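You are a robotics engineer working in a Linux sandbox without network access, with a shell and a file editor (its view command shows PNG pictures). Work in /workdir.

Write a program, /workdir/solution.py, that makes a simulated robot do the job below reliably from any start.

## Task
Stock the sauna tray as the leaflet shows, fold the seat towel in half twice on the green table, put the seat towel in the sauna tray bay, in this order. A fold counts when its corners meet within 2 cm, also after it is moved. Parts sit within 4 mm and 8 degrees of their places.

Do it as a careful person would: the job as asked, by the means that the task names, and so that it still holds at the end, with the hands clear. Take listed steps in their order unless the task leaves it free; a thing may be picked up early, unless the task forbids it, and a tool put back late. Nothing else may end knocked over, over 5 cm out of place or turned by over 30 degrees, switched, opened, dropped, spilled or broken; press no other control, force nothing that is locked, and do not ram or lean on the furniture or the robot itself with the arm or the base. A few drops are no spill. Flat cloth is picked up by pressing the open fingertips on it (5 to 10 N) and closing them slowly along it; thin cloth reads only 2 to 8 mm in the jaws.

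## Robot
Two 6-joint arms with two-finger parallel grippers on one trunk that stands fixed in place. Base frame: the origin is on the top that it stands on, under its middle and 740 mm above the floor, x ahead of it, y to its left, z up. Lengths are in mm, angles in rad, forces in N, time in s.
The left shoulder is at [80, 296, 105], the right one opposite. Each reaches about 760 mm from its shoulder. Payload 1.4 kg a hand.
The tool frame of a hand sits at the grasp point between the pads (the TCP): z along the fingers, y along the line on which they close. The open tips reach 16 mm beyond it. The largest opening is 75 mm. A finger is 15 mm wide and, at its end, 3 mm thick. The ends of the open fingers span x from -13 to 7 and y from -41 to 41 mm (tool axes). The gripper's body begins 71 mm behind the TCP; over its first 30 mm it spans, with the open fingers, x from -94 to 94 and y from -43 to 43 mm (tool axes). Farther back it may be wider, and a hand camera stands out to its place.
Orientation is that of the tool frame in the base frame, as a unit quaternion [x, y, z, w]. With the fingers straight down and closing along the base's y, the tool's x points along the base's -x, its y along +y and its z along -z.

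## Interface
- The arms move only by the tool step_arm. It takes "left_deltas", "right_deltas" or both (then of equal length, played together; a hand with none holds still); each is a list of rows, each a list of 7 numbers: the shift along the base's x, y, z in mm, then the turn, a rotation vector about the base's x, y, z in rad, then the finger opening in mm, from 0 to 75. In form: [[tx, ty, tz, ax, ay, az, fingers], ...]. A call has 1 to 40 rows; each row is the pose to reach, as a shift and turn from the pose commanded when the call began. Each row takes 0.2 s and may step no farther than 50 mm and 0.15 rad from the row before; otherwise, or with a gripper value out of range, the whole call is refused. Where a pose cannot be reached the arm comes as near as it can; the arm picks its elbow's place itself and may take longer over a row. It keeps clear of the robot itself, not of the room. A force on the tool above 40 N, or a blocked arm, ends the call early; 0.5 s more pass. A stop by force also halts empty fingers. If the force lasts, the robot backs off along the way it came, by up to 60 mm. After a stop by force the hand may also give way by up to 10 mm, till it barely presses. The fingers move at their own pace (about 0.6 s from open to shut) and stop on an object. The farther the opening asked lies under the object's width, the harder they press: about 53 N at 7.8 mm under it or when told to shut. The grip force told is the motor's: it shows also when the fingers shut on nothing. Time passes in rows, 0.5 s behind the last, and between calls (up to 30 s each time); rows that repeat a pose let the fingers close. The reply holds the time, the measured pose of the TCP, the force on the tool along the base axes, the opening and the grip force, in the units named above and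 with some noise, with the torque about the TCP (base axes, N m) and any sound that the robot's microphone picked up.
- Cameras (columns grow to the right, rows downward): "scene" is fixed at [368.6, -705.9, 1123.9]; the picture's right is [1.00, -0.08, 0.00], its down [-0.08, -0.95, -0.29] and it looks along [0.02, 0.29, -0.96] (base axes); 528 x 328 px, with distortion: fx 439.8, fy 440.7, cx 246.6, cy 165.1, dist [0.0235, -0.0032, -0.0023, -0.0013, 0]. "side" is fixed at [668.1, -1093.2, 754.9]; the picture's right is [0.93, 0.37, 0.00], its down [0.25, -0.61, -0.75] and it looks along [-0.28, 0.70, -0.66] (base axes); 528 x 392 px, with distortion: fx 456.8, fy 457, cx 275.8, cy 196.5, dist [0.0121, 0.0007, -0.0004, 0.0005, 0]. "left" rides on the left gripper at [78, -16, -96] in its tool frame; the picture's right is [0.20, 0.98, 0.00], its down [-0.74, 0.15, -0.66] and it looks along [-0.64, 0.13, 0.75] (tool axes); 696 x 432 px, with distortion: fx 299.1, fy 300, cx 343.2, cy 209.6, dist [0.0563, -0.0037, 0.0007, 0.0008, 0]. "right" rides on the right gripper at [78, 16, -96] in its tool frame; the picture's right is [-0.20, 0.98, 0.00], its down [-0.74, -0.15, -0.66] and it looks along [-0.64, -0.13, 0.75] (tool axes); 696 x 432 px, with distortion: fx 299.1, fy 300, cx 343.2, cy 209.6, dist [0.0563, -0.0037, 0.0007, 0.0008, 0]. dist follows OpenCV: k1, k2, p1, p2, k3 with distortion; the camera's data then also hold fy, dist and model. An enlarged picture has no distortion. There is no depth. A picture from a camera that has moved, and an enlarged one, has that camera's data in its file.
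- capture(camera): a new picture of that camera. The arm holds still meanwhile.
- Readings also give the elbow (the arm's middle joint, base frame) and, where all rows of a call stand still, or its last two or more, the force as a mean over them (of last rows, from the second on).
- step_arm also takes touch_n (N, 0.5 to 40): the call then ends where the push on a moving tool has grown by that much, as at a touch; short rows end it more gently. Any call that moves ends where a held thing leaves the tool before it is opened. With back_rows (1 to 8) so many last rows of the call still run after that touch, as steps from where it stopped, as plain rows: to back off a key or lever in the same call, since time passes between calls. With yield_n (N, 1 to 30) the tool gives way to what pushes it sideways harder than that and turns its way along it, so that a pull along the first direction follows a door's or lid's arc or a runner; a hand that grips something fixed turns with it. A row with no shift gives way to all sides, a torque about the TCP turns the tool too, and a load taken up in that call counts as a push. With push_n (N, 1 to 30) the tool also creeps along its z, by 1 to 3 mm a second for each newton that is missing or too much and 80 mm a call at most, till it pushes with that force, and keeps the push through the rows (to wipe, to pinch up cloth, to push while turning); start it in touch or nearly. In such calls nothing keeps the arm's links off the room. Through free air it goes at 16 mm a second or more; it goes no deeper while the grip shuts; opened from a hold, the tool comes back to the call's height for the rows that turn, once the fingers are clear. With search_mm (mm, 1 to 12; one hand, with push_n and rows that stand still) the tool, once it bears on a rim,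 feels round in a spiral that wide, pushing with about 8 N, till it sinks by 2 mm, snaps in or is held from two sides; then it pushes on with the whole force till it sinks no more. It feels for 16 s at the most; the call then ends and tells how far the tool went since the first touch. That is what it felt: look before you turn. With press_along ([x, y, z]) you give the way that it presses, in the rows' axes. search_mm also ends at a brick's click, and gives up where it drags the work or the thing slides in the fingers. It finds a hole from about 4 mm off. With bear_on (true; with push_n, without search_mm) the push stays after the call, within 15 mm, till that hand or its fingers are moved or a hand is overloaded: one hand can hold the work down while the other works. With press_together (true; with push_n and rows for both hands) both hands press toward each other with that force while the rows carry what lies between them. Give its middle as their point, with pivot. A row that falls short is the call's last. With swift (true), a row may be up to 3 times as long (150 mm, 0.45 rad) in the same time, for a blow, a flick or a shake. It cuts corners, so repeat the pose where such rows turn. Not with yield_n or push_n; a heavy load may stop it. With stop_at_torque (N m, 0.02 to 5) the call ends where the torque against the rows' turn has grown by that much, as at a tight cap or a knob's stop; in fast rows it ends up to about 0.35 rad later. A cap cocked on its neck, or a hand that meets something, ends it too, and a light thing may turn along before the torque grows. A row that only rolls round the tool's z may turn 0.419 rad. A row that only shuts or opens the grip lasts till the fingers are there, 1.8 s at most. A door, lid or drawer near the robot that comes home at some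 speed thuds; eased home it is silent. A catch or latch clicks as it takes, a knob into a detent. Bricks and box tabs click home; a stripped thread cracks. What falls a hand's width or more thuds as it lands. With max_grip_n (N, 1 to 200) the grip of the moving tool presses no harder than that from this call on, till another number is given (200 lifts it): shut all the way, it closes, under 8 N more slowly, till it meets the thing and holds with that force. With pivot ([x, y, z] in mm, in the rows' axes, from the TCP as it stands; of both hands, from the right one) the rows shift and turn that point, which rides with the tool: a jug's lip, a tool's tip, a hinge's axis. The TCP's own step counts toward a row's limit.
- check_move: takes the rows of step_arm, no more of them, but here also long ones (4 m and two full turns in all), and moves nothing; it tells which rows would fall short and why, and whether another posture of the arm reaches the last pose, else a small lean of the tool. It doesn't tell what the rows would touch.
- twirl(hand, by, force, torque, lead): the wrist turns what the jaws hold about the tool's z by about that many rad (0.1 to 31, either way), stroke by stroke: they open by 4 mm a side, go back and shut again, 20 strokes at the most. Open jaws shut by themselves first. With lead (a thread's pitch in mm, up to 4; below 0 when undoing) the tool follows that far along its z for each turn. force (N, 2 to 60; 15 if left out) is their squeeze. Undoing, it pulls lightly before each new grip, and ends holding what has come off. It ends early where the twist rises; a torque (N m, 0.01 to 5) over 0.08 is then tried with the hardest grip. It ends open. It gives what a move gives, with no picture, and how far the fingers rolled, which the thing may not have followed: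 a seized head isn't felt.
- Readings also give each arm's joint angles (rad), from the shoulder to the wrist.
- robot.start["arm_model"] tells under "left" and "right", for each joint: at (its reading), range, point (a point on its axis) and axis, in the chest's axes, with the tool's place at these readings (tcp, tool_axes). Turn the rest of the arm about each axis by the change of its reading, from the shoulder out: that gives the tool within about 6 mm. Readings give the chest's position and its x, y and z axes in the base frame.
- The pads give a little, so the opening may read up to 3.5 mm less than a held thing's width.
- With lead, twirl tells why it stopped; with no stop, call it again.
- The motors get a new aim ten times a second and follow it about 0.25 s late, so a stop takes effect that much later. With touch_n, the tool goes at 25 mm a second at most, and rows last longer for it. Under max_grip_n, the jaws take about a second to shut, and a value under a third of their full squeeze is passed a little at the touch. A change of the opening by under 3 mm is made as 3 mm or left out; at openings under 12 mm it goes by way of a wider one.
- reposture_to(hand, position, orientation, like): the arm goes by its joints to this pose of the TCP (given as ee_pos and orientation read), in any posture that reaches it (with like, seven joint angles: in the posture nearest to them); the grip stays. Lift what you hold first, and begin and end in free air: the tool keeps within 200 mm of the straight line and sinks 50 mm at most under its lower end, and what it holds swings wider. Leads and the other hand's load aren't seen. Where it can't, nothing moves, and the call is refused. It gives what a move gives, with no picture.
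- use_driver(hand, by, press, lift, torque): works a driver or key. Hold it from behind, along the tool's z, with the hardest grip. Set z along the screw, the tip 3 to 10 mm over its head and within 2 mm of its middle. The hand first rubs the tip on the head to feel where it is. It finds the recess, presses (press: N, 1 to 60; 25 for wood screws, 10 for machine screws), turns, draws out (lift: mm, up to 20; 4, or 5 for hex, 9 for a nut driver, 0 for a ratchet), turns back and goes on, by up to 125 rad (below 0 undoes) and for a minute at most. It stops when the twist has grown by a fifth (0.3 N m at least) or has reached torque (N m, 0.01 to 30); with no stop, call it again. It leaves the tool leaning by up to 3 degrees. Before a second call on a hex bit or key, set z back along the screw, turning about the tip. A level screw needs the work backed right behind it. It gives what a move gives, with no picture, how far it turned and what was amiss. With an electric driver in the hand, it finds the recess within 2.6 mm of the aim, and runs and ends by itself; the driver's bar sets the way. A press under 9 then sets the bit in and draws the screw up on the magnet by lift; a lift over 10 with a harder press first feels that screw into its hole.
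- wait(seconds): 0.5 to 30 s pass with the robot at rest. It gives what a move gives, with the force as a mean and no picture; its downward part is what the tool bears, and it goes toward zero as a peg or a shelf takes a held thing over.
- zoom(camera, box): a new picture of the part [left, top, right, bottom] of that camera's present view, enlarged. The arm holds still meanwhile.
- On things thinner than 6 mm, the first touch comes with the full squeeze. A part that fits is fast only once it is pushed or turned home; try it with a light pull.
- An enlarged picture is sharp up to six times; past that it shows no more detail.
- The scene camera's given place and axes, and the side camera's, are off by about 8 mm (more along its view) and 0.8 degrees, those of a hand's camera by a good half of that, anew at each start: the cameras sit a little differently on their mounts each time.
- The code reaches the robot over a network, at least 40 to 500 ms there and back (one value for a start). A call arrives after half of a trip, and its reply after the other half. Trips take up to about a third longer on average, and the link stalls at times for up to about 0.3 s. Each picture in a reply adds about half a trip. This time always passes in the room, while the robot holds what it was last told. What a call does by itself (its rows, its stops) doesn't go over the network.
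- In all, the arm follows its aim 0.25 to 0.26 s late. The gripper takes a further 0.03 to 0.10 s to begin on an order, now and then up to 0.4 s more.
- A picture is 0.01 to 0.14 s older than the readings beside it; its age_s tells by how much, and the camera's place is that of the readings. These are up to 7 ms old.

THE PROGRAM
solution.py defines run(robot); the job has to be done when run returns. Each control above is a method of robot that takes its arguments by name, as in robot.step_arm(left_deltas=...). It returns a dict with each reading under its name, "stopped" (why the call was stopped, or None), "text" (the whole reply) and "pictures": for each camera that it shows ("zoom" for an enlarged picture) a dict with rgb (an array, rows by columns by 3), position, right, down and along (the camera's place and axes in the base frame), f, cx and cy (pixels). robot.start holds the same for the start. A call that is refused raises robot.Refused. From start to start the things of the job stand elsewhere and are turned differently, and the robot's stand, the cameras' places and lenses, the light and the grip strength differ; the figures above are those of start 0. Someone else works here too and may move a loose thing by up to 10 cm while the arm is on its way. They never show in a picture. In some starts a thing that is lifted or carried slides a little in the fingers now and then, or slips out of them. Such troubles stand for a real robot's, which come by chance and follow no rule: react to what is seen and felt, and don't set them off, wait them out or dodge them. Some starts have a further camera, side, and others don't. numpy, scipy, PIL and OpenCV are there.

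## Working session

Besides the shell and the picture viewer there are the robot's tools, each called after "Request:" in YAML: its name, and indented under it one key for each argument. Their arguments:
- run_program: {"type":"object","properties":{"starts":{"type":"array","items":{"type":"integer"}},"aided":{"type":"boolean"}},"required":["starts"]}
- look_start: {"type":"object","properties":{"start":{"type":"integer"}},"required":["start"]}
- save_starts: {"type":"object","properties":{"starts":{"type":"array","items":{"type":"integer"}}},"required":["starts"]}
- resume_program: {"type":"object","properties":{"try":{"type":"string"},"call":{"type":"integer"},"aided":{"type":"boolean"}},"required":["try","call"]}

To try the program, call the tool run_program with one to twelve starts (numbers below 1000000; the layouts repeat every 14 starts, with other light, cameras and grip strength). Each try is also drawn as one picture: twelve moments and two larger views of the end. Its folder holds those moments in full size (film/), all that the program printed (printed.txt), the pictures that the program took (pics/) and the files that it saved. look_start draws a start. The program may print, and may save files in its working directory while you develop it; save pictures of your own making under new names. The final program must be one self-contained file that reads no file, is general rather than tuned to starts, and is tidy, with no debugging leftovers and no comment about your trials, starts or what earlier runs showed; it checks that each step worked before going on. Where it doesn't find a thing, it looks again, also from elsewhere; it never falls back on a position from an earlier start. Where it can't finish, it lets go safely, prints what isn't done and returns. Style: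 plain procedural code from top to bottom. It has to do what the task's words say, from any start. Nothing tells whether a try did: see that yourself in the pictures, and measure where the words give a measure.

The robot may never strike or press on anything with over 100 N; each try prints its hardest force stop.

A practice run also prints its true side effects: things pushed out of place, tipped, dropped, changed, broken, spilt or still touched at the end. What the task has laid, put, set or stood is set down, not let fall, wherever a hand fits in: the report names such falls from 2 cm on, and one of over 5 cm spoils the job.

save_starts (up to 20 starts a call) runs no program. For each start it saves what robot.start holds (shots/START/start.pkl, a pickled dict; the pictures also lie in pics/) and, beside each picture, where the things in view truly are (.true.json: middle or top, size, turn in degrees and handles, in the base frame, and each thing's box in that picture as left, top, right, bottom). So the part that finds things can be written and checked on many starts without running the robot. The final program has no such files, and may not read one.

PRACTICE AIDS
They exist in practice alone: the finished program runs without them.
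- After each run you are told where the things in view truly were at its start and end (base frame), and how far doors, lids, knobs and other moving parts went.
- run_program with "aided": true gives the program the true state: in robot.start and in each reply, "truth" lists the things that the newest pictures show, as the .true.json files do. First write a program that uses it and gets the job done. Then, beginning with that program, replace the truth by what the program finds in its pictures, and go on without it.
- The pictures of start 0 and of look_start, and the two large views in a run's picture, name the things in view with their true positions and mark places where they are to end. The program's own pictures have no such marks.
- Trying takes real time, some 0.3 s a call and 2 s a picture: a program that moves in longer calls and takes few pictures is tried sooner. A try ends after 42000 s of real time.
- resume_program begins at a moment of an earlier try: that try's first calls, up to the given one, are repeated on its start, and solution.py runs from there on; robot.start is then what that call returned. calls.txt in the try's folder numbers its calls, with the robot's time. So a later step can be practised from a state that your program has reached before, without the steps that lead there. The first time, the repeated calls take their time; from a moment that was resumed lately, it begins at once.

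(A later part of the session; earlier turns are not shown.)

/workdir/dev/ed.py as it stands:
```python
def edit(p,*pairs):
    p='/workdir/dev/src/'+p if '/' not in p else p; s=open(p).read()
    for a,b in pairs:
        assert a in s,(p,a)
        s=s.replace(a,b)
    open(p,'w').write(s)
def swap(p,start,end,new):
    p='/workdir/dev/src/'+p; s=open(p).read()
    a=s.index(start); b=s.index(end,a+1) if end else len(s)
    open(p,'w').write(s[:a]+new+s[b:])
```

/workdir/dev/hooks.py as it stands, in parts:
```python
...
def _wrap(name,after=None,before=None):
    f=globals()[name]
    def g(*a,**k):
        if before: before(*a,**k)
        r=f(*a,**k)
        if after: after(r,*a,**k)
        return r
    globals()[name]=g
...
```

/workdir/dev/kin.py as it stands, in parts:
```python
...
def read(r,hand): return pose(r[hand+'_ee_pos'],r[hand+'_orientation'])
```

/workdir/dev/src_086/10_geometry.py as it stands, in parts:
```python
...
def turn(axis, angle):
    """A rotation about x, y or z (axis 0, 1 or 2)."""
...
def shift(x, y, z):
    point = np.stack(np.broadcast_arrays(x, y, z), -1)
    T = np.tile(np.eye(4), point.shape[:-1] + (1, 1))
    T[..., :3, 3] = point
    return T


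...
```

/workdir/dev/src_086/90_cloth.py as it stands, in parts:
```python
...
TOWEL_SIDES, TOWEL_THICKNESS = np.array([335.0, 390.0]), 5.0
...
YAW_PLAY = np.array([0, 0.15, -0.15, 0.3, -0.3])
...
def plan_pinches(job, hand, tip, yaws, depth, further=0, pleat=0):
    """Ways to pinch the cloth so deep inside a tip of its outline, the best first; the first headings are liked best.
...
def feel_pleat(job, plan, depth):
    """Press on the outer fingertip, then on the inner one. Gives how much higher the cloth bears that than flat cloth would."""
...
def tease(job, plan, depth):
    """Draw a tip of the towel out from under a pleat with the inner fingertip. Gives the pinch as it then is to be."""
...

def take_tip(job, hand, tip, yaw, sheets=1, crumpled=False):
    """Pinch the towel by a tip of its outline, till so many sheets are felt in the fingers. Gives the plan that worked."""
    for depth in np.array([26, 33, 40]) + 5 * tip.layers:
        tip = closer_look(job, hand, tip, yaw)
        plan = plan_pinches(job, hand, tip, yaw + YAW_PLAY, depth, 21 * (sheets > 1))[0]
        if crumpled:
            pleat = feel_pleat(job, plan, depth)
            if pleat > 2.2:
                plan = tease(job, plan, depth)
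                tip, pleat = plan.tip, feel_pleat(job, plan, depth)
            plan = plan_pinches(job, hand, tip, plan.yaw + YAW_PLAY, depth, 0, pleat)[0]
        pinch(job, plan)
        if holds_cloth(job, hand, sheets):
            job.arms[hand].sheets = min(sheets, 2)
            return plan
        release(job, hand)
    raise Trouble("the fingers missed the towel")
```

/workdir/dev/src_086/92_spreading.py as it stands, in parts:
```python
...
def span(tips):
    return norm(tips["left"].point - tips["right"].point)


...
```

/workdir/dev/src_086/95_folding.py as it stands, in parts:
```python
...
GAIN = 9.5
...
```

```bash
cd /workdir && cat dev/src/95_folding.py dev/src/99_run.py && diff dev/src_085/90_cloth.py dev/src/90_cloth.py; tail -12 dev/xlib.py
```

```text
# ---------------------------------------------------------------- folding the towel

MIRROR_X, MIRROR_Y = np.diag([-1.0, 1, 1, 1]), np.diag([1.0, -1, 1, 1])
PACKET = TOWEL_SIDES / 2
# Round the second fold, the inner layer gains twice this on the outer one; the first fold shares that out to both its ends.
GAIN = 9.5


def take_edge(job, corners, yaws):
    """Pinch a corner with each hand in turn, at headings that are given in the edge's frame, and better the corners by the closer looks.

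    On a short edge the left hand leans back to make room. Gives the edge's frame and the grips in it.
    """
    ahead = heading(edge_frame(corners)[:3, 0])
    plans = {"left": take_tip(job, "left", corners["left"], ahead + yaws["left"])}
    if span(corners) < 250:
        draw(job, {"left": [shift(0, 0, 5) @ turning("left", plans["left"].grip, 0.25, 0.5)]}, 10)
    plans["right"] = take_tip(job, "right", corners["right"], ahead + yaws["right"], corners["right"].layers)
    corners.update({hand: plan.tip for hand, plan in plans.items()})
    frame = edge_frame(corners)
    return frame, {hand: inv(frame) @ plan.grip for hand, plan in plans.items()}


def widened(grips, more):
    return {hand: shift(0, -SIDE[hand] * more / 2, 0) @ grip for hand, grip in grips.items()}


def move_edge(job, grips, frames, step=22):
    draw(job, {hand: frames @ grip for hand, grip in grips.items()}, step)


def sight_corners(job, frame, corners):
    """Better the corners at the frame's near end by what each hand's own camera sees."""
    for hand in SIDE:
        corner = corners_of(towel_outline(job, [look(job, hand)]), frame, -1)[hand]
        if corner.square or corner.merit > (corners[hand].merit if hand in corners else -0.3):
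            corners[hand] = corner


def turning(hand, grip, share, tilt):
    """The grip turned a share of the way to facing the other hand, and tipped by tilt or more, both about the fingertips."""
    tips, tilt = grip @ shift(0, 0, TIP_LENGTH), np.maximum(tilt + np.arcsin(grip[2, 0]), 0)
    yaw = share * (SIDE[hand] * np.pi / 2 - heading(-grip[:3, 0]))
    return shift(*tips[:3, 3]) @ turn(2, yaw) @ shift(*-tips[:3, 3]) @ tips @ turn(1, -tilt) @ shift(0, 0, -TIP_LENGTH)


def first_fold(job, corners):
    """Hang the towel by its short edge, lay its lower half across the bench, and bring the edge back over it."""
    picked, grips = take_edge(job, corners, {"left": -2.5, "right": -1.4})
    grips = widened({**grips, "left": turning("left", grips["left"], 0, 0.2)}, 4)
    start, lower = job.bench @ shift(PACKET[0] - 15, 16, 0) @ turn(2, np.pi / 2 - 0.06), {}
    move_edge(job, grips, picked @ shift([20, 40, 30], 0, [90, 220, 400]))
    move_edge(job, grips, blend(picked @ shift(30, 0, 400), start @ shift(-110, -40, 400), 3)[1:], 16)
    move_edge(job, grips, start @ shift([-80, 40, 210], [-35, 0, 0], [360, 335, 190]), 16)
    sight_corners(job, start, lower)
    move_edge(job, grips, start @ shift([60], 0, [80]), 16)
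    sight_corners(job, start, lower)
    if len(lower) < 2 or abs(span(lower) - TOWEL_SIDES[0]) > 22:
        raise Trouble("the towel's lower corners do not lie flat")
    grips = widened({**grips, "left": turning("left", grips["left"], 0, 0.35)}, np.clip(span(lower) - span(corners), -16, 6))
    end = edge_frame(lower) @ shift(-0.5, -GAIN, 3 * TOWEL_THICKNESS) @ turn(2, -0.034)
    move_edge(job, grips, end @ shift([30, 0], 0, [30, 13]), 10)
    move_edge(job, grips, end[None], 5)
    let_down(job, {hand: start[:3, :3] @ [1, SIDE[hand], 0] for hand in SIDE})


def swayed(grip, angle):
    return grip @ shift(0, 0, TIP_LENGTH) @ turn(0, angle) @ shift(0, 0, -TIP_LENGTH)


def stroke_out(job, hand, outward):
    """Open the fingers outward, and stroke the packet's upturned edge flat with the inner one, as far as there is room."""
    lengths = np.linspace(5, 55, 11)
    openings, drops = np.interp(lengths, [0, 20, 35, 55], [4, 44, 44, 26]), np.interp(lengths, [20, 30], [0, -6])
    path = within_reach(job, hand, shift(*np.outer(outward[:2], lengths), drops) @ tool_now(job, hand))
    count = max(np.cumprod(own_clearance(job, hand, path, 40, solids_but(job))[0] > 3).sum(), 3)
    play(job, {hand: path[:count]}, {hand: openings[:count]})
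    glide(job, {hand: [shift(0, 0, 50) @ tool_now(job, hand)]}, 14)


def lower_corner(job, end):
    """A frame that stands about at the strip's far right corner, shifted to where the right hand's camera sees that."""
    view = look(job, "right")
    points = apply(inv(end), unproject(view, np.argwhere(towel_mask(job, view)[0])[:, ::-1], 1.6 * TOWEL_THICKNESS))[:, :2]
    points = points[norm(points, axis=1) < 40]
    return end @ shift(*points[(points @ [1, -0.5]).argmax()], 0)


def second_fold(job, near, far):
    """Turn the near half of the strip over onto the far half; the hands turn with the corners, to their own mirror image.

    The right hand's fingers close along the strip, so that its two layers go round the fold without slack.
    Both hands draw the fold taut, towards the lower corner as the right one's camera sees it; that one lets go last.
    """
    picked, grips = take_edge(job, near, {"left": -2.45, "right": np.pi / 2})
    grips, beside = widened(grips, -6), shift(-5, span(near) / 2 - 2, 0)
    end = shift(*far["right"].point[:2], 0) @ turn(2, heading(far["right"].point - near["right"].point))
    arc = np.array([[0.28, 0.66, 1], [0, 0, 0], [0.24, 0.62, 0.77]])
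    turned = {"left": turning("left", grips["left"], np.array([0.35, 0.65, 1]), np.array([0.5, 0.55, 0.6])),
              "right": swayed(grips["right"], [-0.1, -0.25, -0.25])}
    rising = {hand: shift(*arc * (PACKET[0] - grip[0, 3])) @ turned[hand] for hand, grip in grips.items()}
    draw(job, {hand: [*picked @ poses, end @ beside @ MIRROR_X @ poses[1] @ MIRROR_Y] for hand, poses in rising.items()}, 16)
    grips = {"left": shift(0, 1, 0) @ turning("left", grips["left"], 0, 0.38), "right": turned["right"][-1]}
    grips = {hand: MIRROR_X @ grip @ MIRROR_Y for hand, grip in grips.items()}
    move_edge(job, grips, end @ beside @ shift([-58, -36], 0, [70, 54]), 14)
    for stops in (shift([-15, -6], 0, [46, 30]), shift([-2], 0, 23)):
        end = lower_corner(job, end)
        move_edge(job, grips, end @ beside @ stops, 5)
    let_down(job, {"left": end[:3, :3] @ [-1, -1, 0]})
    end = lower_corner(job, end)
    move_edge(job, {"right": grips["right"]}, end @ beside @ shift([-1], 0, 23), 4)
    stroke_out(job, "right", end[:3, 0])


def inspect_fold(job):
    """The near and far corners of the folded towel, if they make a rectangle of the right size."""
    for edge in towel_outlines(job, 2 * job.folds):
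        near, far = corners_of(edge, job.bench, -1), corners_of(edge, job.bench, 1)
        sides = np.array([[norm(far[hand].point - near[hand].point) for hand in SIDE], [span(near), span(far)]])
        if abs(sides.T - TOWEL_SIDES / [job.folds, 2]).max() < 24:
            ahead = turn(2, heading(far["right"].point - near["right"].point))[:3, :3]
            for hand, side in SIDE.items():
                near[hand].inward, far[hand].inward = unit(grid([1, -1], [side], [0])) @ ahead.T
            return near, far
    job.folds = 0
    raise Trouble("the fold is not even")


def fold_towel(job):
    """Make the folds that the towel still lacks. Gives the corner at which its own corners meet."""
    if job.folds == 0:
        first_fold(job, spread(job))
        job.folds = 1
    if job.folds == 1:
        second_fold(job, *inspect_fold(job))
        job.folds = 2
    return inspect_fold(job)[1]["right"]


def check_bay(job):
    """See that the towel covers as much of the bay as it should when folded, and leaves the walls free."""
    view = look(job, "scene", around(TRAY, job.tray, 40))
    cloth = np.float32(view.colour[..., 1] - view.colour[..., 0] > -0.42)
    floor = grid(*np.outer(BAY_SIZE, np.linspace(-0.49, 0.49, 40)), [20]) + [*BAY_MIDDLE, 0]
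    rim = edge_rectangle(*BAY_MIDDLE, TRAY_SIZE[2], *np.add(BAY_SIZE, 4), 5)[:, :3]
    covered = sample(cloth, project(view, apply(job.tray, floor))).mean()
    overhung = sample(cv2.erode(cloth, np.ones((7, 7))), project(view, apply(job.tray, rim[rim[:, 1] > -50]))).mean()
    if not 0.8 < covered * np.prod(BAY_SIZE) / PACKET.prod() < 1.5 or overhung > 0.15:
        raise Trouble("the towel does not lie squarely in the bay")


def pat(job, hand):
    """Press flat the corner that a hand has just let down."""
    above = tool_now(job, hand)
    press_down(job, hand, shift(0, 0, -62) @ above, 14)
    glide(job, {hand: [above]})


def stow(job, corner):
    """Scoop up the corner where the folded towel's layers end, and draw it over the bay's wall to its opposite corner."""
    check_tray(job)
    plan = take_tip(job, "right", corner, heading(corner.inward) - 0.75 * np.pi, 4)
    picked = shift(*plan.tip.point[:2], 0) @ turn(2, heading(plan.tip.inward) - 0.75 * np.pi)
    place = job.tray @ shift(*BAY_MIDDLE + PACKET * [0.5, -0.5] - [14, 2], TRAY_FLOOR)
    grip = inv(picked) @ plan.grip
    move_edge(job, {"right": grip}, picked @ shift([0], -10, 30), 8)
    grip = tool_at((grip @ shift(0, 0, TIP_LENGTH))[:3, 3] * [1, 1, 0], heading(-grip[:3, 0]), STOW_TILT) @ shift(0, 0, -TIP_LENGTH)
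    move_edge(job, {"right": grip}, np.array([picked @ shift(40, -40, 110), *place @ shift([-150, -50], [160, 48], [130, 70])]), 14)
    move_edge(job, {"right": grip}, place @ shift([0], 0, 4 * TOWEL_THICKNESS), 8)
    let_down(job, {"right": place[:3, 1]})
    pat(job, "right")
    park(job, "right")
    check_bay(job)


# ---------------------------------------------------------------- the job

def prepare(job):
    """Clear the scene camera's view, find everything, and learn the right arm's errors."""
    for hand in SIDE:
        find_mount(job, hand)
    if tool_now(job, "right")[1, 3] > -450:
        rise(job, "right")
    follow(job, {"right": np.array([joints_now(job, "right"), PARKED["right"]])})
    survey(job)
    shift_world(job, calibrate(job) @ inv(job.tray))


def finish_towel(job):
    """Fold the towel and lay it in the bay, going on from however it lies."""
    free_hands(job)
    stow(job, fold_towel(job))


def persist(job, step, tries):
    """Do a step, and begin it again when it goes wrong."""
    for _ in range(tries - 1):
        try:
            return step(job)
        except SETBACKS as trouble:
            print(f"Trying again: {trouble}.")
    step(job)


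def give_up(job, trouble):
    """Put down what the hands hold, take them out of the way, and tell what is left to do."""
    with suppress(*SETBACKS):
        if job.load:
            land(job, tool_now(job, "right"), load_pose(job)[2, 3] + 30)
            let_go(job, job.load.width + PICK_PLAY)
        free_hands(job)
    undone = [f"the {name} is not stocked" for name in PARTS if name not in job.stocked]
    undone += ["the towel is not folded twice"] * (job.folds < 2) + ["the towel is not laid in the bay"]
    print(f"Stopped because {trouble}. Not done: {'; '.join(undone)}.")


def run(robot):
    job = begin(robot)
    try:
        persist(job, prepare, 3)
        for name in PARTS:
            stock(job, name)
        persist(job, prepare_desk, 3)
        persist(job, finish_towel, 10)
        print("The tray is stocked, and the folded towel lies in its bay.")
    except SETBACKS as trouble:
        give_up(job, trouble)
146,147c146,147
<                                    (315, 190, 45, -0.55, 0.38, 0.3), (305, 207, 111, -0.55, 0.38, 0.3)],
<                           "right": [(-20, 22, 64, 1.57, 0.1, 0.1), (55, 23, 40, 1.57, 0.2, 0.27), (325, 35, 40, 1.57, 0.2, -0.07)]}, 30)
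---
>                                    (318, 197, 45, -0.55, 0.38, 0.3), (305, 207, 111, -0.55, 0.38, 0.3)],
>                           "right": [(-20, 22, 64, 1.57, 0.1, 0.1), (55, 23, 40, 1.57, 0.2, 0.27), (325, 42, 40, 1.57, 0.2, -0.07)]}, 30)
298a299,313
> def tease(job, plan, depth):
>     """Draw a tip of the towel out from under a pleat with the inner fingertip. Gives the pinch as it then is to be."""
>     hand, yaws, way = plan.hand, plan.yaw + YAW_PLAY, -35 * plan.tip.inward
>     drawn = SimpleNamespace(**{**vars(plan.tip), "point": plan.tip.point + way})
>     try:
>         plan_pinches(job, hand, drawn, yaws, depth, 6)
>         start = plan_pinches(job, hand, plan.tip, yaws, 14, 0, -2.7)[0]
>     except Trouble:
>         return plan
>     press_down(job, hand, start.poses[0], start.openings[0])
>     play(job, paced({hand: straight(job, hand, shift(*way) @ tool_now(job, hand))}, 5), **PRESS)
>     release(job, hand)
>     return plan_pinches(job, hand, closer_look(job, hand, drawn, plan.yaw), yaws, depth)[0]
> 
> 
305c320,324
<             plan = plan_pinches(job, hand, tip, plan.yaw + YAW_PLAY, depth, 0, feel_pleat(job, plan, depth))[0]
---
>             pleat = feel_pleat(job, plan, depth)
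>             if pleat > 2.2:
>                 plan = tease(job, plan, depth)
>                 tip, pleat = plan.tip, feel_pleat(job, plan, depth)
>             plan = plan_pinches(job, hand, tip, plan.yaw + YAW_PLAY, depth, 0, pleat)[0]
    if len(_D.calls)>_D.cap and not _D.capped: _D.capped=True; raise SystemError('call cap')
_D.cap=1100; _D.capped=False
_wrap('towel_outlines',before=_cap)

def _next():
    k=int(open('/workdir/tmp/k').read()); open('/workdir/tmp/k','w').write(str(k+1)); return k

def _before_pat(job,hand): _zoom(job,hand); _report(job,'prepat',job.tray)
_wrap('pat',before=_before_pat)
_wrap('lower_corner',lambda r,job,e:_log('LOWER',_f(r[:2,3],0)))
_wrap('feel_pleat',lambda r,job,p,d:_log('PLEAT',p.hand,'%.1f'%r))
_wrap('tease',lambda r,job,p,d:_log('TEASED',p.hand,_f((r.tip.point-p.tip.point)[:2],0),r is not p))
```

```bash
cd /workdir && cat dev/dry.py && cat dev/t123.py && cat dev/load.py && cat dev/ed.py && ls runs | tail -20
```

```text
# kinematic stand-in for the robot: no pictures, arms go where told
exec(open('/workdir/dev/load.py').read())
def dry(job,verbose=True):
    G=globals()
    def play(job,paths,openings=None,**o):
        job.reading=dict(job.reading); b={h:np.vstack(body_now(job,h))[None] for h in SIDE}; rs=[]
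        for h,p in paths.items():
            op=np.broadcast_to((openings or {}).get(h,job.arms[h].opening),len(p))[-1]; job.arms[h].opening=op
            r,w=own_clearance(job,h,p,max(op,4),solids_but(job,'towel')); b[h]=w; job.room=min(getattr(job,'room',99),r.min())
            q=p[-1]
            if 'push_n' in o and len(set(np.round(p[:,0],6)))==1: q=joints_for(job,h,shift(0,0,min(0,24-true_links(job,h,q)[3][2,3]))@true_links(job,h,q)[3])
            job.reading[h+'_joint angles']=np.insert(q,2,0); job.reading[h+'_finger_gap']=op or job.dry_gap; job.reading[h+'_grasp_force']=55
            T=tool_now(job,h); rs.append('%s %s lean %.0f room %.0f'%(h[0],T[:3,3].round(),np.degrees(np.arccos(-T[2,2])),r.min()))
        job.pair=min(getattr(job,'pair',99),apart(b['left'],b['right']).min())
        if verbose: print(len(p),' | '.join(rs),'pair %.0f'%apart(b['left'],b['right']).min())
    G['play']=play; job.dry_gap=4.3
def rect(T,sx,sy,layers):
    c=apply(T,np.array([[0,-sy/2,0],[sx,-sy/2,0],[sx,sy/2,0],[0,sy/2,0.]])); 
    P=np.vstack([np.linspace(a,b,int(norm(b-a)/2),endpoint=False) for a,b in zip(c,np.roll(c,-1,0))]); P[:,2]=5*layers
    return np.c_[P,np.ones(len(P))]
exec(open('/workdir/dev/dry.py').read())
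R=Replay('077_start163'); job=R.job(801); dry(job,False); job.dry_gap=5; keep=job.reading
def nearby_tip(job,hand,tip,layers): return tip
def lower_corner(job,end): return end
def travel(job,hand,goal,opening=None,load=None): play(job,{hand:goal[None]},None if opening is None else {hand:opening})
src=open('/workdir/dev/src/95_folding.py').read()
cases=[(135,-141,-0.35),(143,-151,-0.31),(155,-122,-0.29),(132,-115,-0.38),(120,-130,-0.42),(113,-150,-0.42),(127,-95,-0.44),(150,-90,-0.35),(150,-155,-0.45),(115,-110,-0.3)]
def test(label,*subs):
    s=src
    for a,b in subs: assert a in s,a; s=s.replace(a,b)
    exec(s,globals()); out=[]
    for x,y,yaw in cases:
        B=shift(x,y,0)@turn(2,yaw); edge=rect(B,343,192,2); edge[:,:3]+=B[:3,1]*96
        job.reading=keep; job.room=job.pair=99
        for h in SIDE: job.arms[h].opening=44
        try: second_fold(job,corners_of(edge,B,-1),corners_of(edge,B,1)); out.append('%3.0f/%3.0f'%(job.room,job.pair))
        except Trouble as t: out.append(''.join(w[:2] for w in str(t).split()[:6]))
    print(label,' | '.join(out))
A,B='0.1, 0.47)','[0.47, 0.55, 0.6]'
test('old',(A,'0.1, 0.33)'),(B,'[0.35, 0.55, 0.6]'))
test('a  ',(A,'0.1, 0.45)'),(B,'[0.35, 0.55, 0.6]'))
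test('b  ',(A,'0.25, 0.5)'),(B,'[0.5, 0.55, 0.6]'),('[0.1, 0.6, 1]','[0.35, 0.65, 1]'))
test('c  ',(A,'0.2, 0.47)'),(B,'[0.45, 0.55, 0.6]'),('[0.1, 0.6, 1]','[0.25, 0.6, 1]'))
import glob,pickle,sys,json,time
sys.path.insert(0,'/workdir/dev')
for _f in sorted(glob.glob('/workdir/dev/src/*.py')): exec(compile(open(_f).read(),_f,'exec'))
from mont import mont
np.set_printoptions(precision=2,suppress=True,linewidth=170)
NAMES={'pumice stone':'pumice stone','nail brush':'nail brush','soap':'tar soap bar','sand timer':'sauna sand timer','tar bottle':'tar shampoo bottle','birch bottle':'birch scent bottle','honey bottle':'sauna honey bottle','lotion bottle':'lotion bottle'}
TRUE_TRAY=shift(502,-502,0)@turn(2,-np.pi/4)
def true_pose(t):
    return shift(*t['centre'])@turn(2,np.radians(t['yaw']))@turn(0,-np.radians(t['tilt']))@shift(0,0,-t['size'][2]/2)
def bgr(v): return np.clip(v.rgb[:,:,::-1],0,255).astype(np.uint8).copy()
def dots(im,u,c=(0,0,255),r=1):
    for p in np.reshape(u,(-1,2)):
        if abs(p).max()<5000: cv2.circle(im,(int(p[0]*16),int(p[1]*16)),r*12,c,-1,cv2.LINE_AA,4)
def pic(r): return list(r['pictures'].values())[0]
DATA=sorted(glob.glob('/workdir/runs/009_*/log.pkl'))
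def truth_job(s):
    S=pickle.load(open(f'/workdir/shots/{s}/start.pkl','rb'));tr={}
    for f in glob.glob(f'/workdir/shots/{s}/**/*.true.json',recursive=True):
        d=json.load(open(f));tr.update({t['name']:t for t in (d if isinstance(d,list) else d['things'])})
    job=SimpleNamespace(reading=S,arms={},poses={},fixtures={},tray=TRUE_TRAY,rng=np.random.default_rng(0),truth=tr)
    for h in SIDE: job.arms[h]=SimpleNamespace(errors=np.zeros(15),mount=inv(links(h,joints_now(job,h))[3])@make_view(S['pictures'][h]).pose,opening=75.)
    job.fixtures.update(trunk=solid(np.eye(4),(110,110,110),55),mast=solid(np.eye(4),(60,60,2000),30))
    for hand in SIDE: job.fixtures[hand + " foot"] = solid(shift(*arm_foot(hand)[:2], 0), (72, 230, 68))
    job.fixtures['wall']=solid(shift(332,332,-100)@turn(2,-np.pi/4)@shift(0,200,0),(4000,400,2000))
    lf=tr.get('leaflet',{'centre':[730,-230],'yaw':-45});job.leaflet=shift(*lf['centre'][:2],0)@turn(2,np.radians(lf['yaw']))@shift(0,-96.5,0)@turn(0,LEAFLET_LEAN)
    job.fixtures['leaflet']=solid(job.leaflet@shift(0,40,-30),LEAFLET.size+[0,80,30])
    job.stocked=[];job.barred=[];job.hints=[];job.load=None;job.towel=solid(shift(*tr['seat towel']['centre'][:2],0),(190,190,55),95)
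    job.table=apply(shift(375,-191,0)@turn(2,-np.pi/4),np.array([[-640,-340,0],[640,-340,0],[640,340,0],[-640,340,0.]]))[:,:2]
    for n in PARTS:
        if NAMES[n] in tr: job.poses[n]=true_pose(tr[NAMES[n]])
    return job
class Replay:
    """Gives the recorded replies of a try in order."""
    class Refused(Exception): pass
    def __init__(s,folder,at=0):
        s.folder='/workdir/runs/'+folder; s.rec=pickle.load(open(s.folder+'/rec.pkl','rb')); s.start=s.rec['start']; s.i=at
        s.files={int(f.split('/')[-1].split('_')[0]):f for f in glob.glob(s.folder+'/pics/*.png')}
        mine=[i+1 for i,c in enumerate(s.rec['calls']) if c[2]['pictures']]
        s.file=dict(zip(mine,[s.files[k] for k in sorted(s.files) if k>0][-len(mine):]))
        s.looks={e[1]:e for e in s.rec['events'] if e[0]=='look'}
    def reply(s,n):
        r=dict(s.rec['calls'][n-1][2]); r['pictures']={c:dict(p,rgb=cv2.imread(s.file[n])[:,:,::-1]) for c,p in r['pictures'].items()}
        return r
    def __getattr__(s,name):
        def call(**kw):
            s.i+=1
            if s.i>len(s.rec['calls']) or s.rec['calls'][s.i-1][0]!=name: raise EOFError((s.i,name))
            return s.reply(s.i)
        return call
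    def view(s,n):
        e=s.looks[n]; k=min(s.file); g=make_view(pic(s.reply(k+('scene','left','right').index(e[2])))).green
        v=make_view(pic(s.reply(n)),g) if k<3 else make_view(pic(s.reply(n)))
        pass; v.pose=e[3]; v.scale=e[4]; v.call=n; v.camera=e[2]
        v.hidden=np.unpackbits(e[5])[:v.hidden.size].reshape(v.hidden.shape)
        st=[q for q in s.rec['states'] if q[0]<=n]; tray=pickle.loads(s.rec['states'][st[-1]]).get('tray') if st else None
        if tray is not None: v.bay=bay_pixels(v,tray)
        return v
    def truth(s,n): return {t['name']:t for t in s.rec['calls'][n-1][2].get('truth') or []}
    def job(s,n):
        """The job as last saved at or before call n, with the readings of call n."""
        key=[k for k in s.rec['states'] if k[0]<=n][-1]
        job=SimpleNamespace(**pickle.loads(s.rec['states'][key])); job.robot=s; s.i=n
        job.reading=([s.start]+[c[2] for c in s.rec['calls'][:n] if 'left_ee_pos' in c[2]])[-1]
        for hand in SIDE: job.fixtures[hand + " foot"] = solid(shift(*arm_foot(hand)[:2], 0), (72, 230, 68))
        k=min(s.file); job.cameras={c:make_view(pic(s.reply(i+k))) for i,c in enumerate(('scene','left','right'))}
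        return job
    def overlay(s,n):
        v=s.view(n); im=bgr(v)
        for e in s.rec['events']:
            if e[0]=='locate' and e[1]==n:
                th={'tray':TRAY,'leaflet':LEAFLET,**PARTS}[e[2]]
                dots(im,project(v,apply(e[3],outline(v,th,e[3])[::3,:3])),(255,255,0))
                dots(im,project(v,apply(e[5].pose,outline(v,th,e[5].pose)[:,:3])),(0,0,255))
            if e[0]=='tray' and e[1]==n: dots(im,project(v,apply(e[2],TRAY.edges[:,:3])),(0,255,0))
        cv2.drawContours(im,cv2.findContours(v.hidden,cv2.RETR_LIST,cv2.CHAIN_APPROX_NONE)[0],-1,(255,0,255),1)
        return im
def draw_solids(im,v,job):
    for t in solids_but(job):
        P=project(v,apply(inv(t.inverse),grid([-1,1],[-1,1],[-1,1])*np.minimum(t.half,[900,900,3000])))
        if t.half[2]>500: P=project(v,apply(inv(t.inverse),grid([-1,1],[-1,1],[0,1])*[min(t.half[0],600),t.half[1],100]-[0,0,inv(t.inverse)[2,3]]))
        cv2.polylines(im,[cv2.convexHull(np.int32(np.clip(P,-3000,3000)))],True,(0,255,255),1)
    cv2.polylines(im,[np.int32(project(v,np.c_[job.table,np.zeros(len(job.table))]))],True,(255,128,0),1)
    return im
def edit(p,*pairs):
    p='/workdir/dev/src/'+p if '/' not in p else p; s=open(p).read()
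    for a,b in pairs:
        assert a in s,(p,a)
        s=s.replace(a,b)
    open(p,'w').write(s)
def swap(p,start,end,new):
    p='/workdir/dev/src/'+p; s=open(p).read()
    a=s.index(start); b=s.index(end,a+1) if end else len(s)
    open(p,'w').write(s[:a]+new+s[b:])
084_start181
084_start185
084_start186
084_start187
084_start189
084_start191
085_start188
085_start190
085_start192
085_start193
085_start194
085_start200
085_start201
086_start196
086_start197
086_start203
086_start205
086_start207
086_start208
086_start215
```

```bash
cd /workdir/dev && python - <<'EOF'
from ed import *
edit('95_folding.py',('GAIN = 9.5','GAIN = 11.5'),('shift(-0.5, -GAIN, 3 * TOWEL_THICKNESS) @ turn(2, -0.034)','shift(0.5, -GAIN, 3 * TOWEL_THICKNESS) @ turn(2, -0.03)'),('span(near) / 2 - 2, 0)','span(near) / 2 - 3, 0)'))
swap('90_cloth.py','def tease(','def take_tip(','')
edit('90_cloth.py',('''            pleat = feel_pleat(job, plan, depth)
            if pleat > 2.2:
                plan = tease(job, plan, depth)
                tip, pleat = plan.tip, feel_pleat(job, plan, depth)
            plan = plan_pinches(job, hand, tip, plan.yaw + YAW_PLAY, depth, 0, pleat)[0]
''','''            plan = plan_pinches(job, hand, tip, plan.yaw + YAW_PLAY, depth, 0, feel_pleat(job, plan, depth))[0]
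'''))
s=open('xlib.py').read(); s=s[:s.index("_wrap('tease'")]; open('xlib.py','w').write(s)
EOF
cd /workdir; for r in 083 084 085 086; do sh dev/sum.sh $r "SAY|CRASH|STRETCH [0-9]|TOOK" 60 | head -150 | cut -c1-70 | tr '\n' '|' | sed 's/==/\n==/g' | cut -c1-700; echo; done
```

```text
== /workdir/runs/083_start174/log.txt|175 t302 SAY Trying again: the sand timer slipped in the fin|276 t457 SAY Trying again: the birch bottle is no longer whe|301 t480 SAY Trying again: the birch bottle is no longer whe|452 t726 TOOK left [3] -3 3 13 gap 2.8|469 t754 TOOK right [2] -3 1 10 gap 2.7|476 t772 STRETCH 320|495 t808 TOOK left [0] -3 -0 5 gap 2.4|505 t823 TOOK right [1] -14 2 8 gap 2.4|538 t883 TOOK left []  gap 4.3|549 t906 TOOK right [0 3] 17 3 -17 | 17 5 14 gap 6.4|583 t962 TOOK right [0 1 2 3] -21 -6 -33 | -35 -6 1 | -19 -6|600 t995 SAY The tray is stocked, and the folded towel lies |
== /workdir/runs/083_start176/log.txt|105 t153 SAY Trying again: the nail brush has slid in the fi|276 t438 SAY Trying again: the birch bottle has slid in the |419 t699 TOOK left [3] -5 0 9 gap 3.0|438 t731 TOOK right [2] -1 -0 9 gap 2.5|445 t748 STRETCH 310|468 t789 TOOK left [0] -3 2 5 gap 2.3|481 t809 TOOK right [1] -16 1 13 gap 3.0|492 t831 SAY Trying again: the towel's lower corners do not |497 t845 STRETCH 279|530 t914 TOOK left [3] -4 1 1 gap 2.8|553 t950 TOOK right [2] -2 -1 0 gap 2.8|558 t963 STRETCH 280|580 t1003 TOOK left [0] -1 2 2 gap 2.5|592 t1021 TOOK right [1] -12 -0 14 gap 2.8|603 t1043 SAY Trying again: the towel's lower corners do not|608 t1057 STRETCH 282|644 t1128 TOOK l
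== /workdir/runs/083_start178/log.txt|321 t527 TOOK left [3] -3 0 9 gap 2.8|340 t561 TOOK right [2] -2 -3 5 gap 2.4|348 t580 STRETCH 309|370 t617 TOOK left [0] -6 1 3 gap 2.4|380 t633 TOOK right [1] -16 -1 9 gap 2.4|411 t689 TOOK left []  gap 4.4|422 t712 TOOK right [0 3] 14 1 -19 | 20 4 11 gap 6.8|457 t773 TOOK right [0 1 2 3] -33 -3 -24 | -37 -6 -20 | -24 |477 t809 SAY The tray is stocked, and the folded towel lies |
== /workdir/runs/083_start179/log.txt|222 t324 SAY Trying again: the sand timer has slid in the fi|457 t759 TOOK left [3] -1 7 13 gap 3.0|477 t794 TOOK right [2] -3 4 10 gap 2.6|487 t820 STRETCH 311|509 t863 TOOK left [0] -1 -5 3 gap 2.6|520 t882 TOOK right [1] -11 4 7 gap 2.6|554 t947 TOOK left []  gap 4.4|568 t976 TOOK right [0 3] 13 -1 -17 | 15 2 14 gap 6.7|602 t1040 TOOK right [0 1 2 3] -31 0 -6 | -34 -10 4 | -26 -2|622 t1079 SAY The tray is stocked, and the folded towel lies|
== /workdir/runs/083_start182/log.txt|164 t244 SAY Trying again: the sand timer slipped in the fin|214 t306 SAY Trying again: the right hand can't reach along |216 t309 SAY Trying again: the right hand can't reach along |218 t312 SAY Trying again: the right hand can't reach along |220 t315 SAY Trying again: the right hand can't reach along |222 t319 SAY Stopped because the right hand can't reach alon|
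== /workdir/runs/083_start183/log.txt|241 t405 SAY Trying again: the honey bottle is no longer whe|370 t624 TOOK left [3] -4 -0 11 gap 3.0|390 t659 TOOK right [2] -0 -3 5 gap 2.6|397 t678 STRETCH 310|420 t720 TOOK left [0] -5 2 2 gap 2.2|431 t738 TOOK right [1] -16 -3 12 gap 2.6|463 t799 TOOK left []  gap 4.4|474 t824 TOOK right [0 3] 17 -1 -13 | 19 3 10 gap 6.7|510 t887 TOOK right [0 1 2 3] -30 -6 -28 | -36 -15 7 | -22 -|529 t924 SAY The tray is stocked, and the folded towel lies |
== /workdir/runs/083_start184/log.txt|88 t153 SAY Trying again: the nail brush has slid in the fin|138 t239 SAY Trying again: the soap has slid in the fingers.|384 t724 TOOK left [3] 1 -3 14 gap 3.0|401 t756 TOOK right [2] -1 -0 11 gap 2.5|410 t781 STRETCH 311|429 t821 TOOK left [0] -3 -2 0 gap 2.5|441 t842 TOOK right [1] -13 -0 6 gap 2.5|472 t907 TOOK left []  gap 4.5|486 t937 TOOK right [0 3] 16 3 -14 | 19 6 11 gap 6.2|521 t1007 TOOK right [0 1 2 3] -28 2 -22 | -34 -4 -19 | -20 |540 t1048 SAY The tray is stocked, and the folded towel lies|


== /workdir/runs/084_start180/log.txt|149 t146 SAY Trying again: the pumice stone is no longer whe|286 t251 SAY Trying again: the pumice stone is not to be see|333 t287 SAY Trying again: the pumice stone is no longer whe|446 t368 SAY Trying again: the pumice stone is no longer whe|532 t434 SAY Trying again: the pumice stone is no longer whe|596 t491 SAY Stopped because the pumice stone is no longer w|
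== /workdir/runs/084_start181/log.txt|213 t433 SAY Trying again: the birch bottle is no longer whe|364 t741 TOOK left [3] -1 0 12 gap 3.0|384 t782 TOOK right [2] -1 -2 2 gap 2.5|391 t803 STRETCH 305|412 t849 TOOK left [0] -6 -2 4 gap 2.5|425 t874 TOOK right [1] -13 -1 7 gap 2.5|456 t945 TOOK left []  gap 4.4|468 t974 TOOK right [0 3] 15 5 -21 | 18 7 12 gap 6.4|503 t1050 TOOK right [0 1 2 3] -47 -3 -17 | -36 -15 10 | -26|520 t1091 SAY The tray is stocked, and the folded towel lies|
== /workdir/runs/084_start185/log.txt|373 t630 TOOK left [3] -8 1 13 gap 3.1|394 t662 TOOK right [2] -2 2 5 gap 2.5|403 t685 STRETCH 305|426 t724 TOOK left [0] -2 0 5 gap 2.5|438 t742 TOOK right [1] -16 1 11 gap 2.5|471 t802 TOOK left []  gap 4.5|485 t828 TOOK right [0 3] 16 -0 -16 | 15 14 13 gap 7.0|517 t886 TOOK right [0 1 2 3] -33 -7 -25 | -40 -18 12 | -26 |536 t922 SAY The tray is stocked, and the folded towel lies |
== /workdir/runs/084_start186/log.txt|57 t89 SAY Trying again: the pumice stone is no longer where|185 t281 SAY Trying again: the sand timer is no longer where|207 t304 SAY Trying again: the sand timer is no longer where|230 t328 SAY Trying again: the sand timer is no longer where|253 t352 SAY Trying again: the sand timer is no longer where|462 t702 TOOK left [3] -4 6 10 gap 3.1|480 t732 TOOK right [2] -1 3 11 gap 2.7|487 t750 STRETCH 311|510 t789 TOOK left [0] 2 -2 6 gap 2.3|523 t808 TOOK right [1] -11 1 14 gap 2.7|554 t865 TOOK left []  gap 4.7|568 t892 TOOK right [0 3] 13 5 -17 | 11 19 12 gap 6.6|590 t930 SAY Trying again: the tray is not to be seen.|596 t932 SAY Trying again: the tray is
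== /workdir/runs/084_start187/log.txt|323 t564 TOOK left [3] -9 0 13 gap 3.9|343 t598 TOOK right [2] -1 0 10 gap 3.4|352 t620 STRETCH 309|393 t698 TOOK left [3] -26 -41 11 gap 3.6|413 t734 TOOK right [0] 13 1 12 gap 2.5|423 t758 STRETCH 285|459 t836 TOOK left [2] 5 -32 29 gap 6.4|480 t871 TOOK right [1] -54 19 23 gap 3.6|486 t889 SAY Trying again: the left arm fell short of its go|530 t977 TOOK left [0] -62 2 -3 gap 4.8|546 t1007 TOOK right [1] -44 9 36 gap 6.7|555 t1030 STRETCH 263|558 t1033 SAY Trying again: the towel is not to be seen.|563 t1046 STRETCH 261|608 t1145 TOOK left [3] 0 1 10 gap 3.6|628 t1180 TOOK right []  gap 5.0|643 t1213 STRETCH 417|677 t1283 TOOK left [3] 2 -1 13 gap 3.1
== /workdir/runs/084_start189/log.txt|319 t581 TOOK left [3] -3 3 14 gap 2.7|335 t612 TOOK right [2] 0 -1 6 gap 2.5|342 t630 STRETCH 304|364 t671 TOOK left [0] -3 1 4 gap 2.5|374 t689 TOOK right [1] -13 -0 10 gap 2.3|404 t750 TOOK left []  gap 4.4|415 t776 TOOK right [0 3] 13 0 -20 | 15 5 14 gap 6.9|448 t839 TOOK right [0 1 2 3] -29 -8 8 | -38 -25 15 | -20 -2|452 t854 SAY Trying again: the towel slipped out of the fing|474 t914 SAY Trying again: the fold is not even.|502 t967 TOOK left []  gap 4.0|519 t1002 TOOK right []  gap 3.6|527 t1023 STRETCH 222|564 t1103 TOOK left []  gap 4.2|581 t1135 TOOK right []  gap 3.8|589 t1156 STRETCH 300|626 t1237 TOOK left [1] -1 -62 23 gap 2.7|644 t1270 TOO
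== /workdir/runs/084_start191/log.txt|153 t267 SAY Trying again: the arm stopped in row 1 (right h|251 t475 SAY Trying again: the tar bottle slipped in the fin|413 t646 SAY Trying again: the tar bottle is not to be seen.|530 t779 SAY Trying again: the tar bottle is not to be seen.|756 t1272 TOOK left [3] 6 1 12 gap 2.3|776 t1308 TOOK right [2] 1 -5 1 gap 2.6|786 t1336 STRETCH 314|809 t1380 TOOK left [0] -5 -3 -0 gap 2.6|819 t1399 TOOK right [1] -17 -4 11 gap 2.6|850 t1464 TOOK left []  gap 4.6|866 t1498 TOOK right [0 3] 28 -4 -19 | 24 14 3 gap 6.3|898 t1565 TOOK right [0 1 2 3] -27 -5 -11 | -27 -17 5 | -9 -|909 t1584 TOOK right [0 1 2 3] -37 -6 -5 | -39 -25 13 | -24 |920 t1603 TOOK right [0 


== /workdir/runs/085_start188/log.txt|362 t693 TOOK left [3] -5 0 10 gap 3.1|381 t727 TOOK right [2] -3 1 12 gap 2.5|388 t745 STRETCH 321|411 t787 TOOK left [0] -3 3 1 gap 2.5|422 t806 TOOK right [1] -17 2 2 gap 2.5|454 t868 TOOK left []  gap 4.6|466 t894 TOOK right [0 3] 18 13 -17 | 9 21 12 gap 6.9|499 t961 TOOK right [0 1 2 3] -43 -10 2 | -42 -16 17 | -28 -|518 t998 SAY The tray is stocked, and the folded towel lies |
== /workdir/runs/085_start190/log.txt|98 t205 SAY Trying again: the nail brush has slid in the fin|228 t478 SAY Trying again: the sand timer slipped in the fin|462 t951 TOOK left [3] -4 -3 13 gap 2.9|478 t985 TOOK right [2] -2 -1 10 gap 2.3|485 t1005 STRETCH 318|506 t1050 TOOK left [0] -8 4 1 gap 2.6|518 t1074 TOOK right [1] -18 0 17 gap 2.6|550 t1145 TOOK left []  gap 4.7|564 t1176 TOOK right [0 3] 22 7 -16 | 17 15 12 gap 6.2|597 t1253 TOOK right [0 1 2 3] -47 -9 1 | -40 -27 15 | -26 -|615 t1292 SAY The tray is stocked, and the folded towel lies|
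== /workdir/runs/085_start192/log.txt|342 t682 TOOK left [3] 1 1 14 gap 2.9|362 t720 TOOK right [2] -3 -1 5 gap 2.5|371 t743 STRETCH 319|396 t788 TOOK left [0] -5 -1 1 gap 2.5|410 t811 TOOK right [1] -15 -1 7 gap 2.5|441 t875 TOOK left []  gap 4.6|454 t904 TOOK right [0 3] 22 10 -16 | 13 18 10 gap 6.6|486 t976 TOOK right [0 1 2 3] -43 -13 -1 | -42 -19 12 | -30 |504 t1014 SAY The tray is stocked, and the folded towel lies|
== /workdir/runs/085_start193/log.txt|310 t579 TOOK left [3] 9 3 13 gap 4.2|329 t614 TOOK right [2] 2 4 2 gap 2.7|339 t640 STRETCH 321|373 t713 TOOK left [0] -2 -3 -1 gap 2.7|394 t750 TOOK right [1] 0 4 9 gap 3.6|401 t768 STRETCH 286|426 t811 TOOK left [3] -4 -3 11 gap 3.0|438 t832 TOOK right [2] -12 3 10 gap 2.7|473 t897 TOOK left []  gap 4.8|486 t924 TOOK right [0 3] 15 5 11 | 7 0 -16 gap 6.0|518 t988 TOOK right [0 1 2 3] -34 -3 -12 | -22 -17 20 | -38 |535 t1024 SAY The tray is stocked, and the folded towel lies|
== /workdir/runs/085_start194/log.txt|265 t537 SAY Trying again: the hand has no way to take the h|280 t600 SAY Trying again: the hand has no way to take the h|310 t672 SAY Trying again: the hand has no way to take the h|442 t946 TOOK left [3] -1 2 8 gap 2.1|462 t983 TOOK right [2] 1 1 5 gap 2.5|472 t1009 STRETCH 324|493 t1051 TOOK left [0] -3 -0 -1 gap 2.5|505 t1072 TOOK right [1] -13 2 8 gap 2.6|536 t1137 TOOK left []  gap 4.5|550 t1168 TOOK right [0 3] 20 3 -17 | 19 7 13 gap 6.2|584 t1238 TOOK right [0 1 2 3] -43 -2 -24 | -36 -14 17 | -26|602 t1276 SAY The tray is stocked, and the folded towel lies|
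== /workdir/runs/085_start200/log.txt|59 t112 SAY Trying again: the pumice stone is no longer wher|105 t174 SAY Trying again: the pumice stone has slid in the |397 t724 TOOK left [3] -3 3 12 gap 2.9|416 t758 TOOK right [2] -1 3 10 gap 2.6|423 t778 STRETCH 314|444 t819 TOOK left [0] -2 -1 4 gap 2.4|456 t839 TOOK right [1] -9 -0 16 gap 2.9|490 t905 TOOK left []  gap 4.6|505 t935 TOOK right [0 3] 17 3 -18 | 14 6 12 gap 6.5|538 t1007 TOOK right [0 1 2 3] -36 -16 11 | -35 -15 18 | -24|556 t1044 SAY The tray is stocked, and the folded towel lies|
== /workdir/runs/085_start201/log.txt|343 t725 TOOK left [3] -8 -3 12 gap 3.8|362 t763 TOOK right [2] -3 -1 11 gap 3.4|371 t789 STRETCH 307|411 t879 TOOK left []  gap 2.9|431 t919 TOOK right [1] 32 42 5 gap 5.3|437 t938 STRETCH 278|471 t1020 TOOK left [3] 35 -15 -25 gap 2.9|491 t1061 TOOK right []  gap 4.3|498 t1082 STRETCH 324|534 t1167 TOOK left [0] 27 46 28 gap 5.0|552 t1204 TOOK right [1] 20 32 -1 gap 4.8|558 t1223 STRETCH 270|594 t1309 TOOK left [3] 56 4 20 gap 4.8|612 t1346 TOOK right [2] -65 0 16 gap 3.4|619 t1366 STRETCH 304|660 t1457 TOOK left [0] 26 19 23 gap 4.6|680 t1497 TOOK right [1] 36 31 8 gap 3.8|686 t1516 STRETCH 256|725 t1605 TOOK left [0] 28 -36 -20 gap 4.3|744 t1645 TOOK


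== /workdir/runs/086_start196/log.txt|353 t646 TOOK left [3] 10 4 14 gap 4.0|372 t681 SAY Trying again: the right hand has no room to pin|419 t779 TOOK left [3] 5 4 14 gap 4.3|423 t787 SAY Trying again: the towel is no longer where it w|474 t891 TOOK left [3] 6 4 15 gap 4.2|478 t899 SAY Trying again: the towel is no longer where it w|535 t1024 TOOK left [3] 24 14 -8 gap 7.0|568 t1084 TOOK right [1] -4 1 3 gap 2.5|582 t1116 STRETCH 482|628 t1216 TOOK left [3] 6 -1 7 gap 4.5|662 t1278 TOOK right []  gap 3.8|672 t1303 STRETCH 402|721 t1402 TOOK left [3] 4 -0 -8 gap 2.9|738 t1438 SAY Trying again: the right hand can't reach along|778 t1529 TOOK left [1] -1 3 13 gap 3.6|799 t1569 TOOK right [0 2]
== /workdir/runs/086_start197/log.txt|195 t343 SAY Trying again: the tar bottle slipped in the fin|408 t754 TOOK left [3] -3 2 12 gap 2.9|427 t788 TOOK right [2] -1 -2 0 gap 2.6|434 t806 STRETCH 302|457 t846 TOOK left [0] -4 -0 1 gap 2.6|467 t864 TOOK right [1] -17 -0 8 gap 2.6|500 t926 TOOK left []  gap 4.6|513 t953 TOOK right [0 3] 22 3 -20 | 20 4 12 gap 6.1|545 t1016 TOOK right [0 1 2 3] -41 -14 5 | -37 -16 13 | -28 |563 t1053 SAY The tray is stocked, and the folded towel lies|
== /workdir/runs/086_start203/log.txt|318 t576 TOOK left [3] -4 2 16 gap 2.8|337 t610 TOOK right [2] -1 -2 7 gap 2.4|344 t629 STRETCH 306|367 t672 TOOK left [0] -5 0 3 gap 2.4|377 t689 TOOK right [1] -16 -2 11 gap 2.4|409 t752 TOOK left []  gap 4.5|422 t780 TOOK right [0 3] 17 0 -19 | 19 5 13 gap 6.3|456 t848 TOOK right [0 1 2 3] -37 -14 3 | -32 -17 13 | -23 -|474 t884 SAY The tray is stocked, and the folded towel lies |
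== /workdir/runs/086_start205/log.txt|364 t690 TOOK left [3] 16 -2 10 gap 2.5|385 t729 TOOK right [2] -4 -4 4 gap 2.5|394 t752 STRETCH 318|419 t798 TOOK left [0] -7 -3 9 gap 2.5|431 t818 TOOK right [1] -17 -3 11 gap 2.9|465 t887 TOOK left []  gap 5.0|479 t916 TOOK right [0 3] 29 5 -22 | 21 18 8 gap 6.5|513 t988 TOOK right [0 1 2 3] -38 -15 3 | -38 -14 15 | -29 -|531 t1026 SAY The tray is stocked, and the folded towel lies|
== /workdir/runs/086_start207/log.txt|338 t570 TOOK left [3] 9 3 13 gap 2.6|355 t600 TOOK right [2] -4 2 -3 gap 2.6|364 t621 STRETCH 313|387 t660 TOOK left [0] -4 -2 3 gap 2.6|399 t679 TOOK right [1] -13 1 12 gap 2.6|432 t738 TOOK left []  gap 4.7|447 t766 TOOK right [0 3] 7 3 -18 | 17 5 14 gap 7.5|479 t826 TOOK right [0 1 2 3] -46 -2 -14 | -27 -13 13 | -16 |497 t859 SAY The tray is stocked, and the folded towel lies |
== /workdir/runs/086_start208/log.txt|80 t115 SAY Trying again: the arm stopped in row 4 (right ha|417 t703 TOOK left [3] -2 0 14 gap 4.6|435 t733 TOOK right [2] -5 -1 9 gap 2.6|444 t753 STRETCH 320|478 t821 TOOK left [0] -2 3 -0 gap 2.6|497 t852 TOOK right [1] -3 0 8 gap 3.3|503 t868 STRETCH 288|541 t936 TOOK left [3] -2 2 12 gap 2.9|560 t967 TOOK right [2] -2 -3 6 gap 2.4|566 t982 STRETCH 293|587 t1017 TOOK left [0] -3 2 4 gap 2.4|597 t1034 TOOK right [1] -15 -1 15 gap 2.9|628 t1090 TOOK left []  gap 4.4|642 t1116 TOOK right [0 3] 16 2 -17 | 20 3 11 gap 6.4|674 t1173 TOOK right [0 1 2 3] -48 1 -17 | -35 -16 10 | -29 |693 t1207 SAY The tray is stocked, and the folded towel lies|
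== /workdir/runs/086_start215/log.txt|133 t215 SAY Trying again: the sand timer slipped in the fin|193 t310 SAY Trying again: the right hand can't reach along |382 t642 TOOK left [3] -1 3 11 gap 3.9|417 t701 TOOK right [2] -5 -1 8 gap 3.6|424 t720 STRETCH 309|462 t798 TOOK left [0] 20 -1 5 gap 2.6|484 t833 TOOK right [1] 22 57 25 gap 4.7|489 t849 STRETCH 202|524 t926 TOOK left [3] 11 -0 -1 gap 2.6|544 t959 TOOK right [2] 9 39 26 gap 4.2|549 t974 STRETCH 225|585 t1052 TOOK left [0] 20 -13 15 gap 4.2|609 t1094 TOOK right [3] -10 17 22 gap 4.2|615 t1111 STRETCH 265|650 t1185 TOOK left [1] 7 -18 -6 gap 2.6|683 t1243 TOOK right [2] -2 -1 5 gap 4.2|688 t1256 STRETCH 259|724 t1334 TOOK left [0] -4 
```

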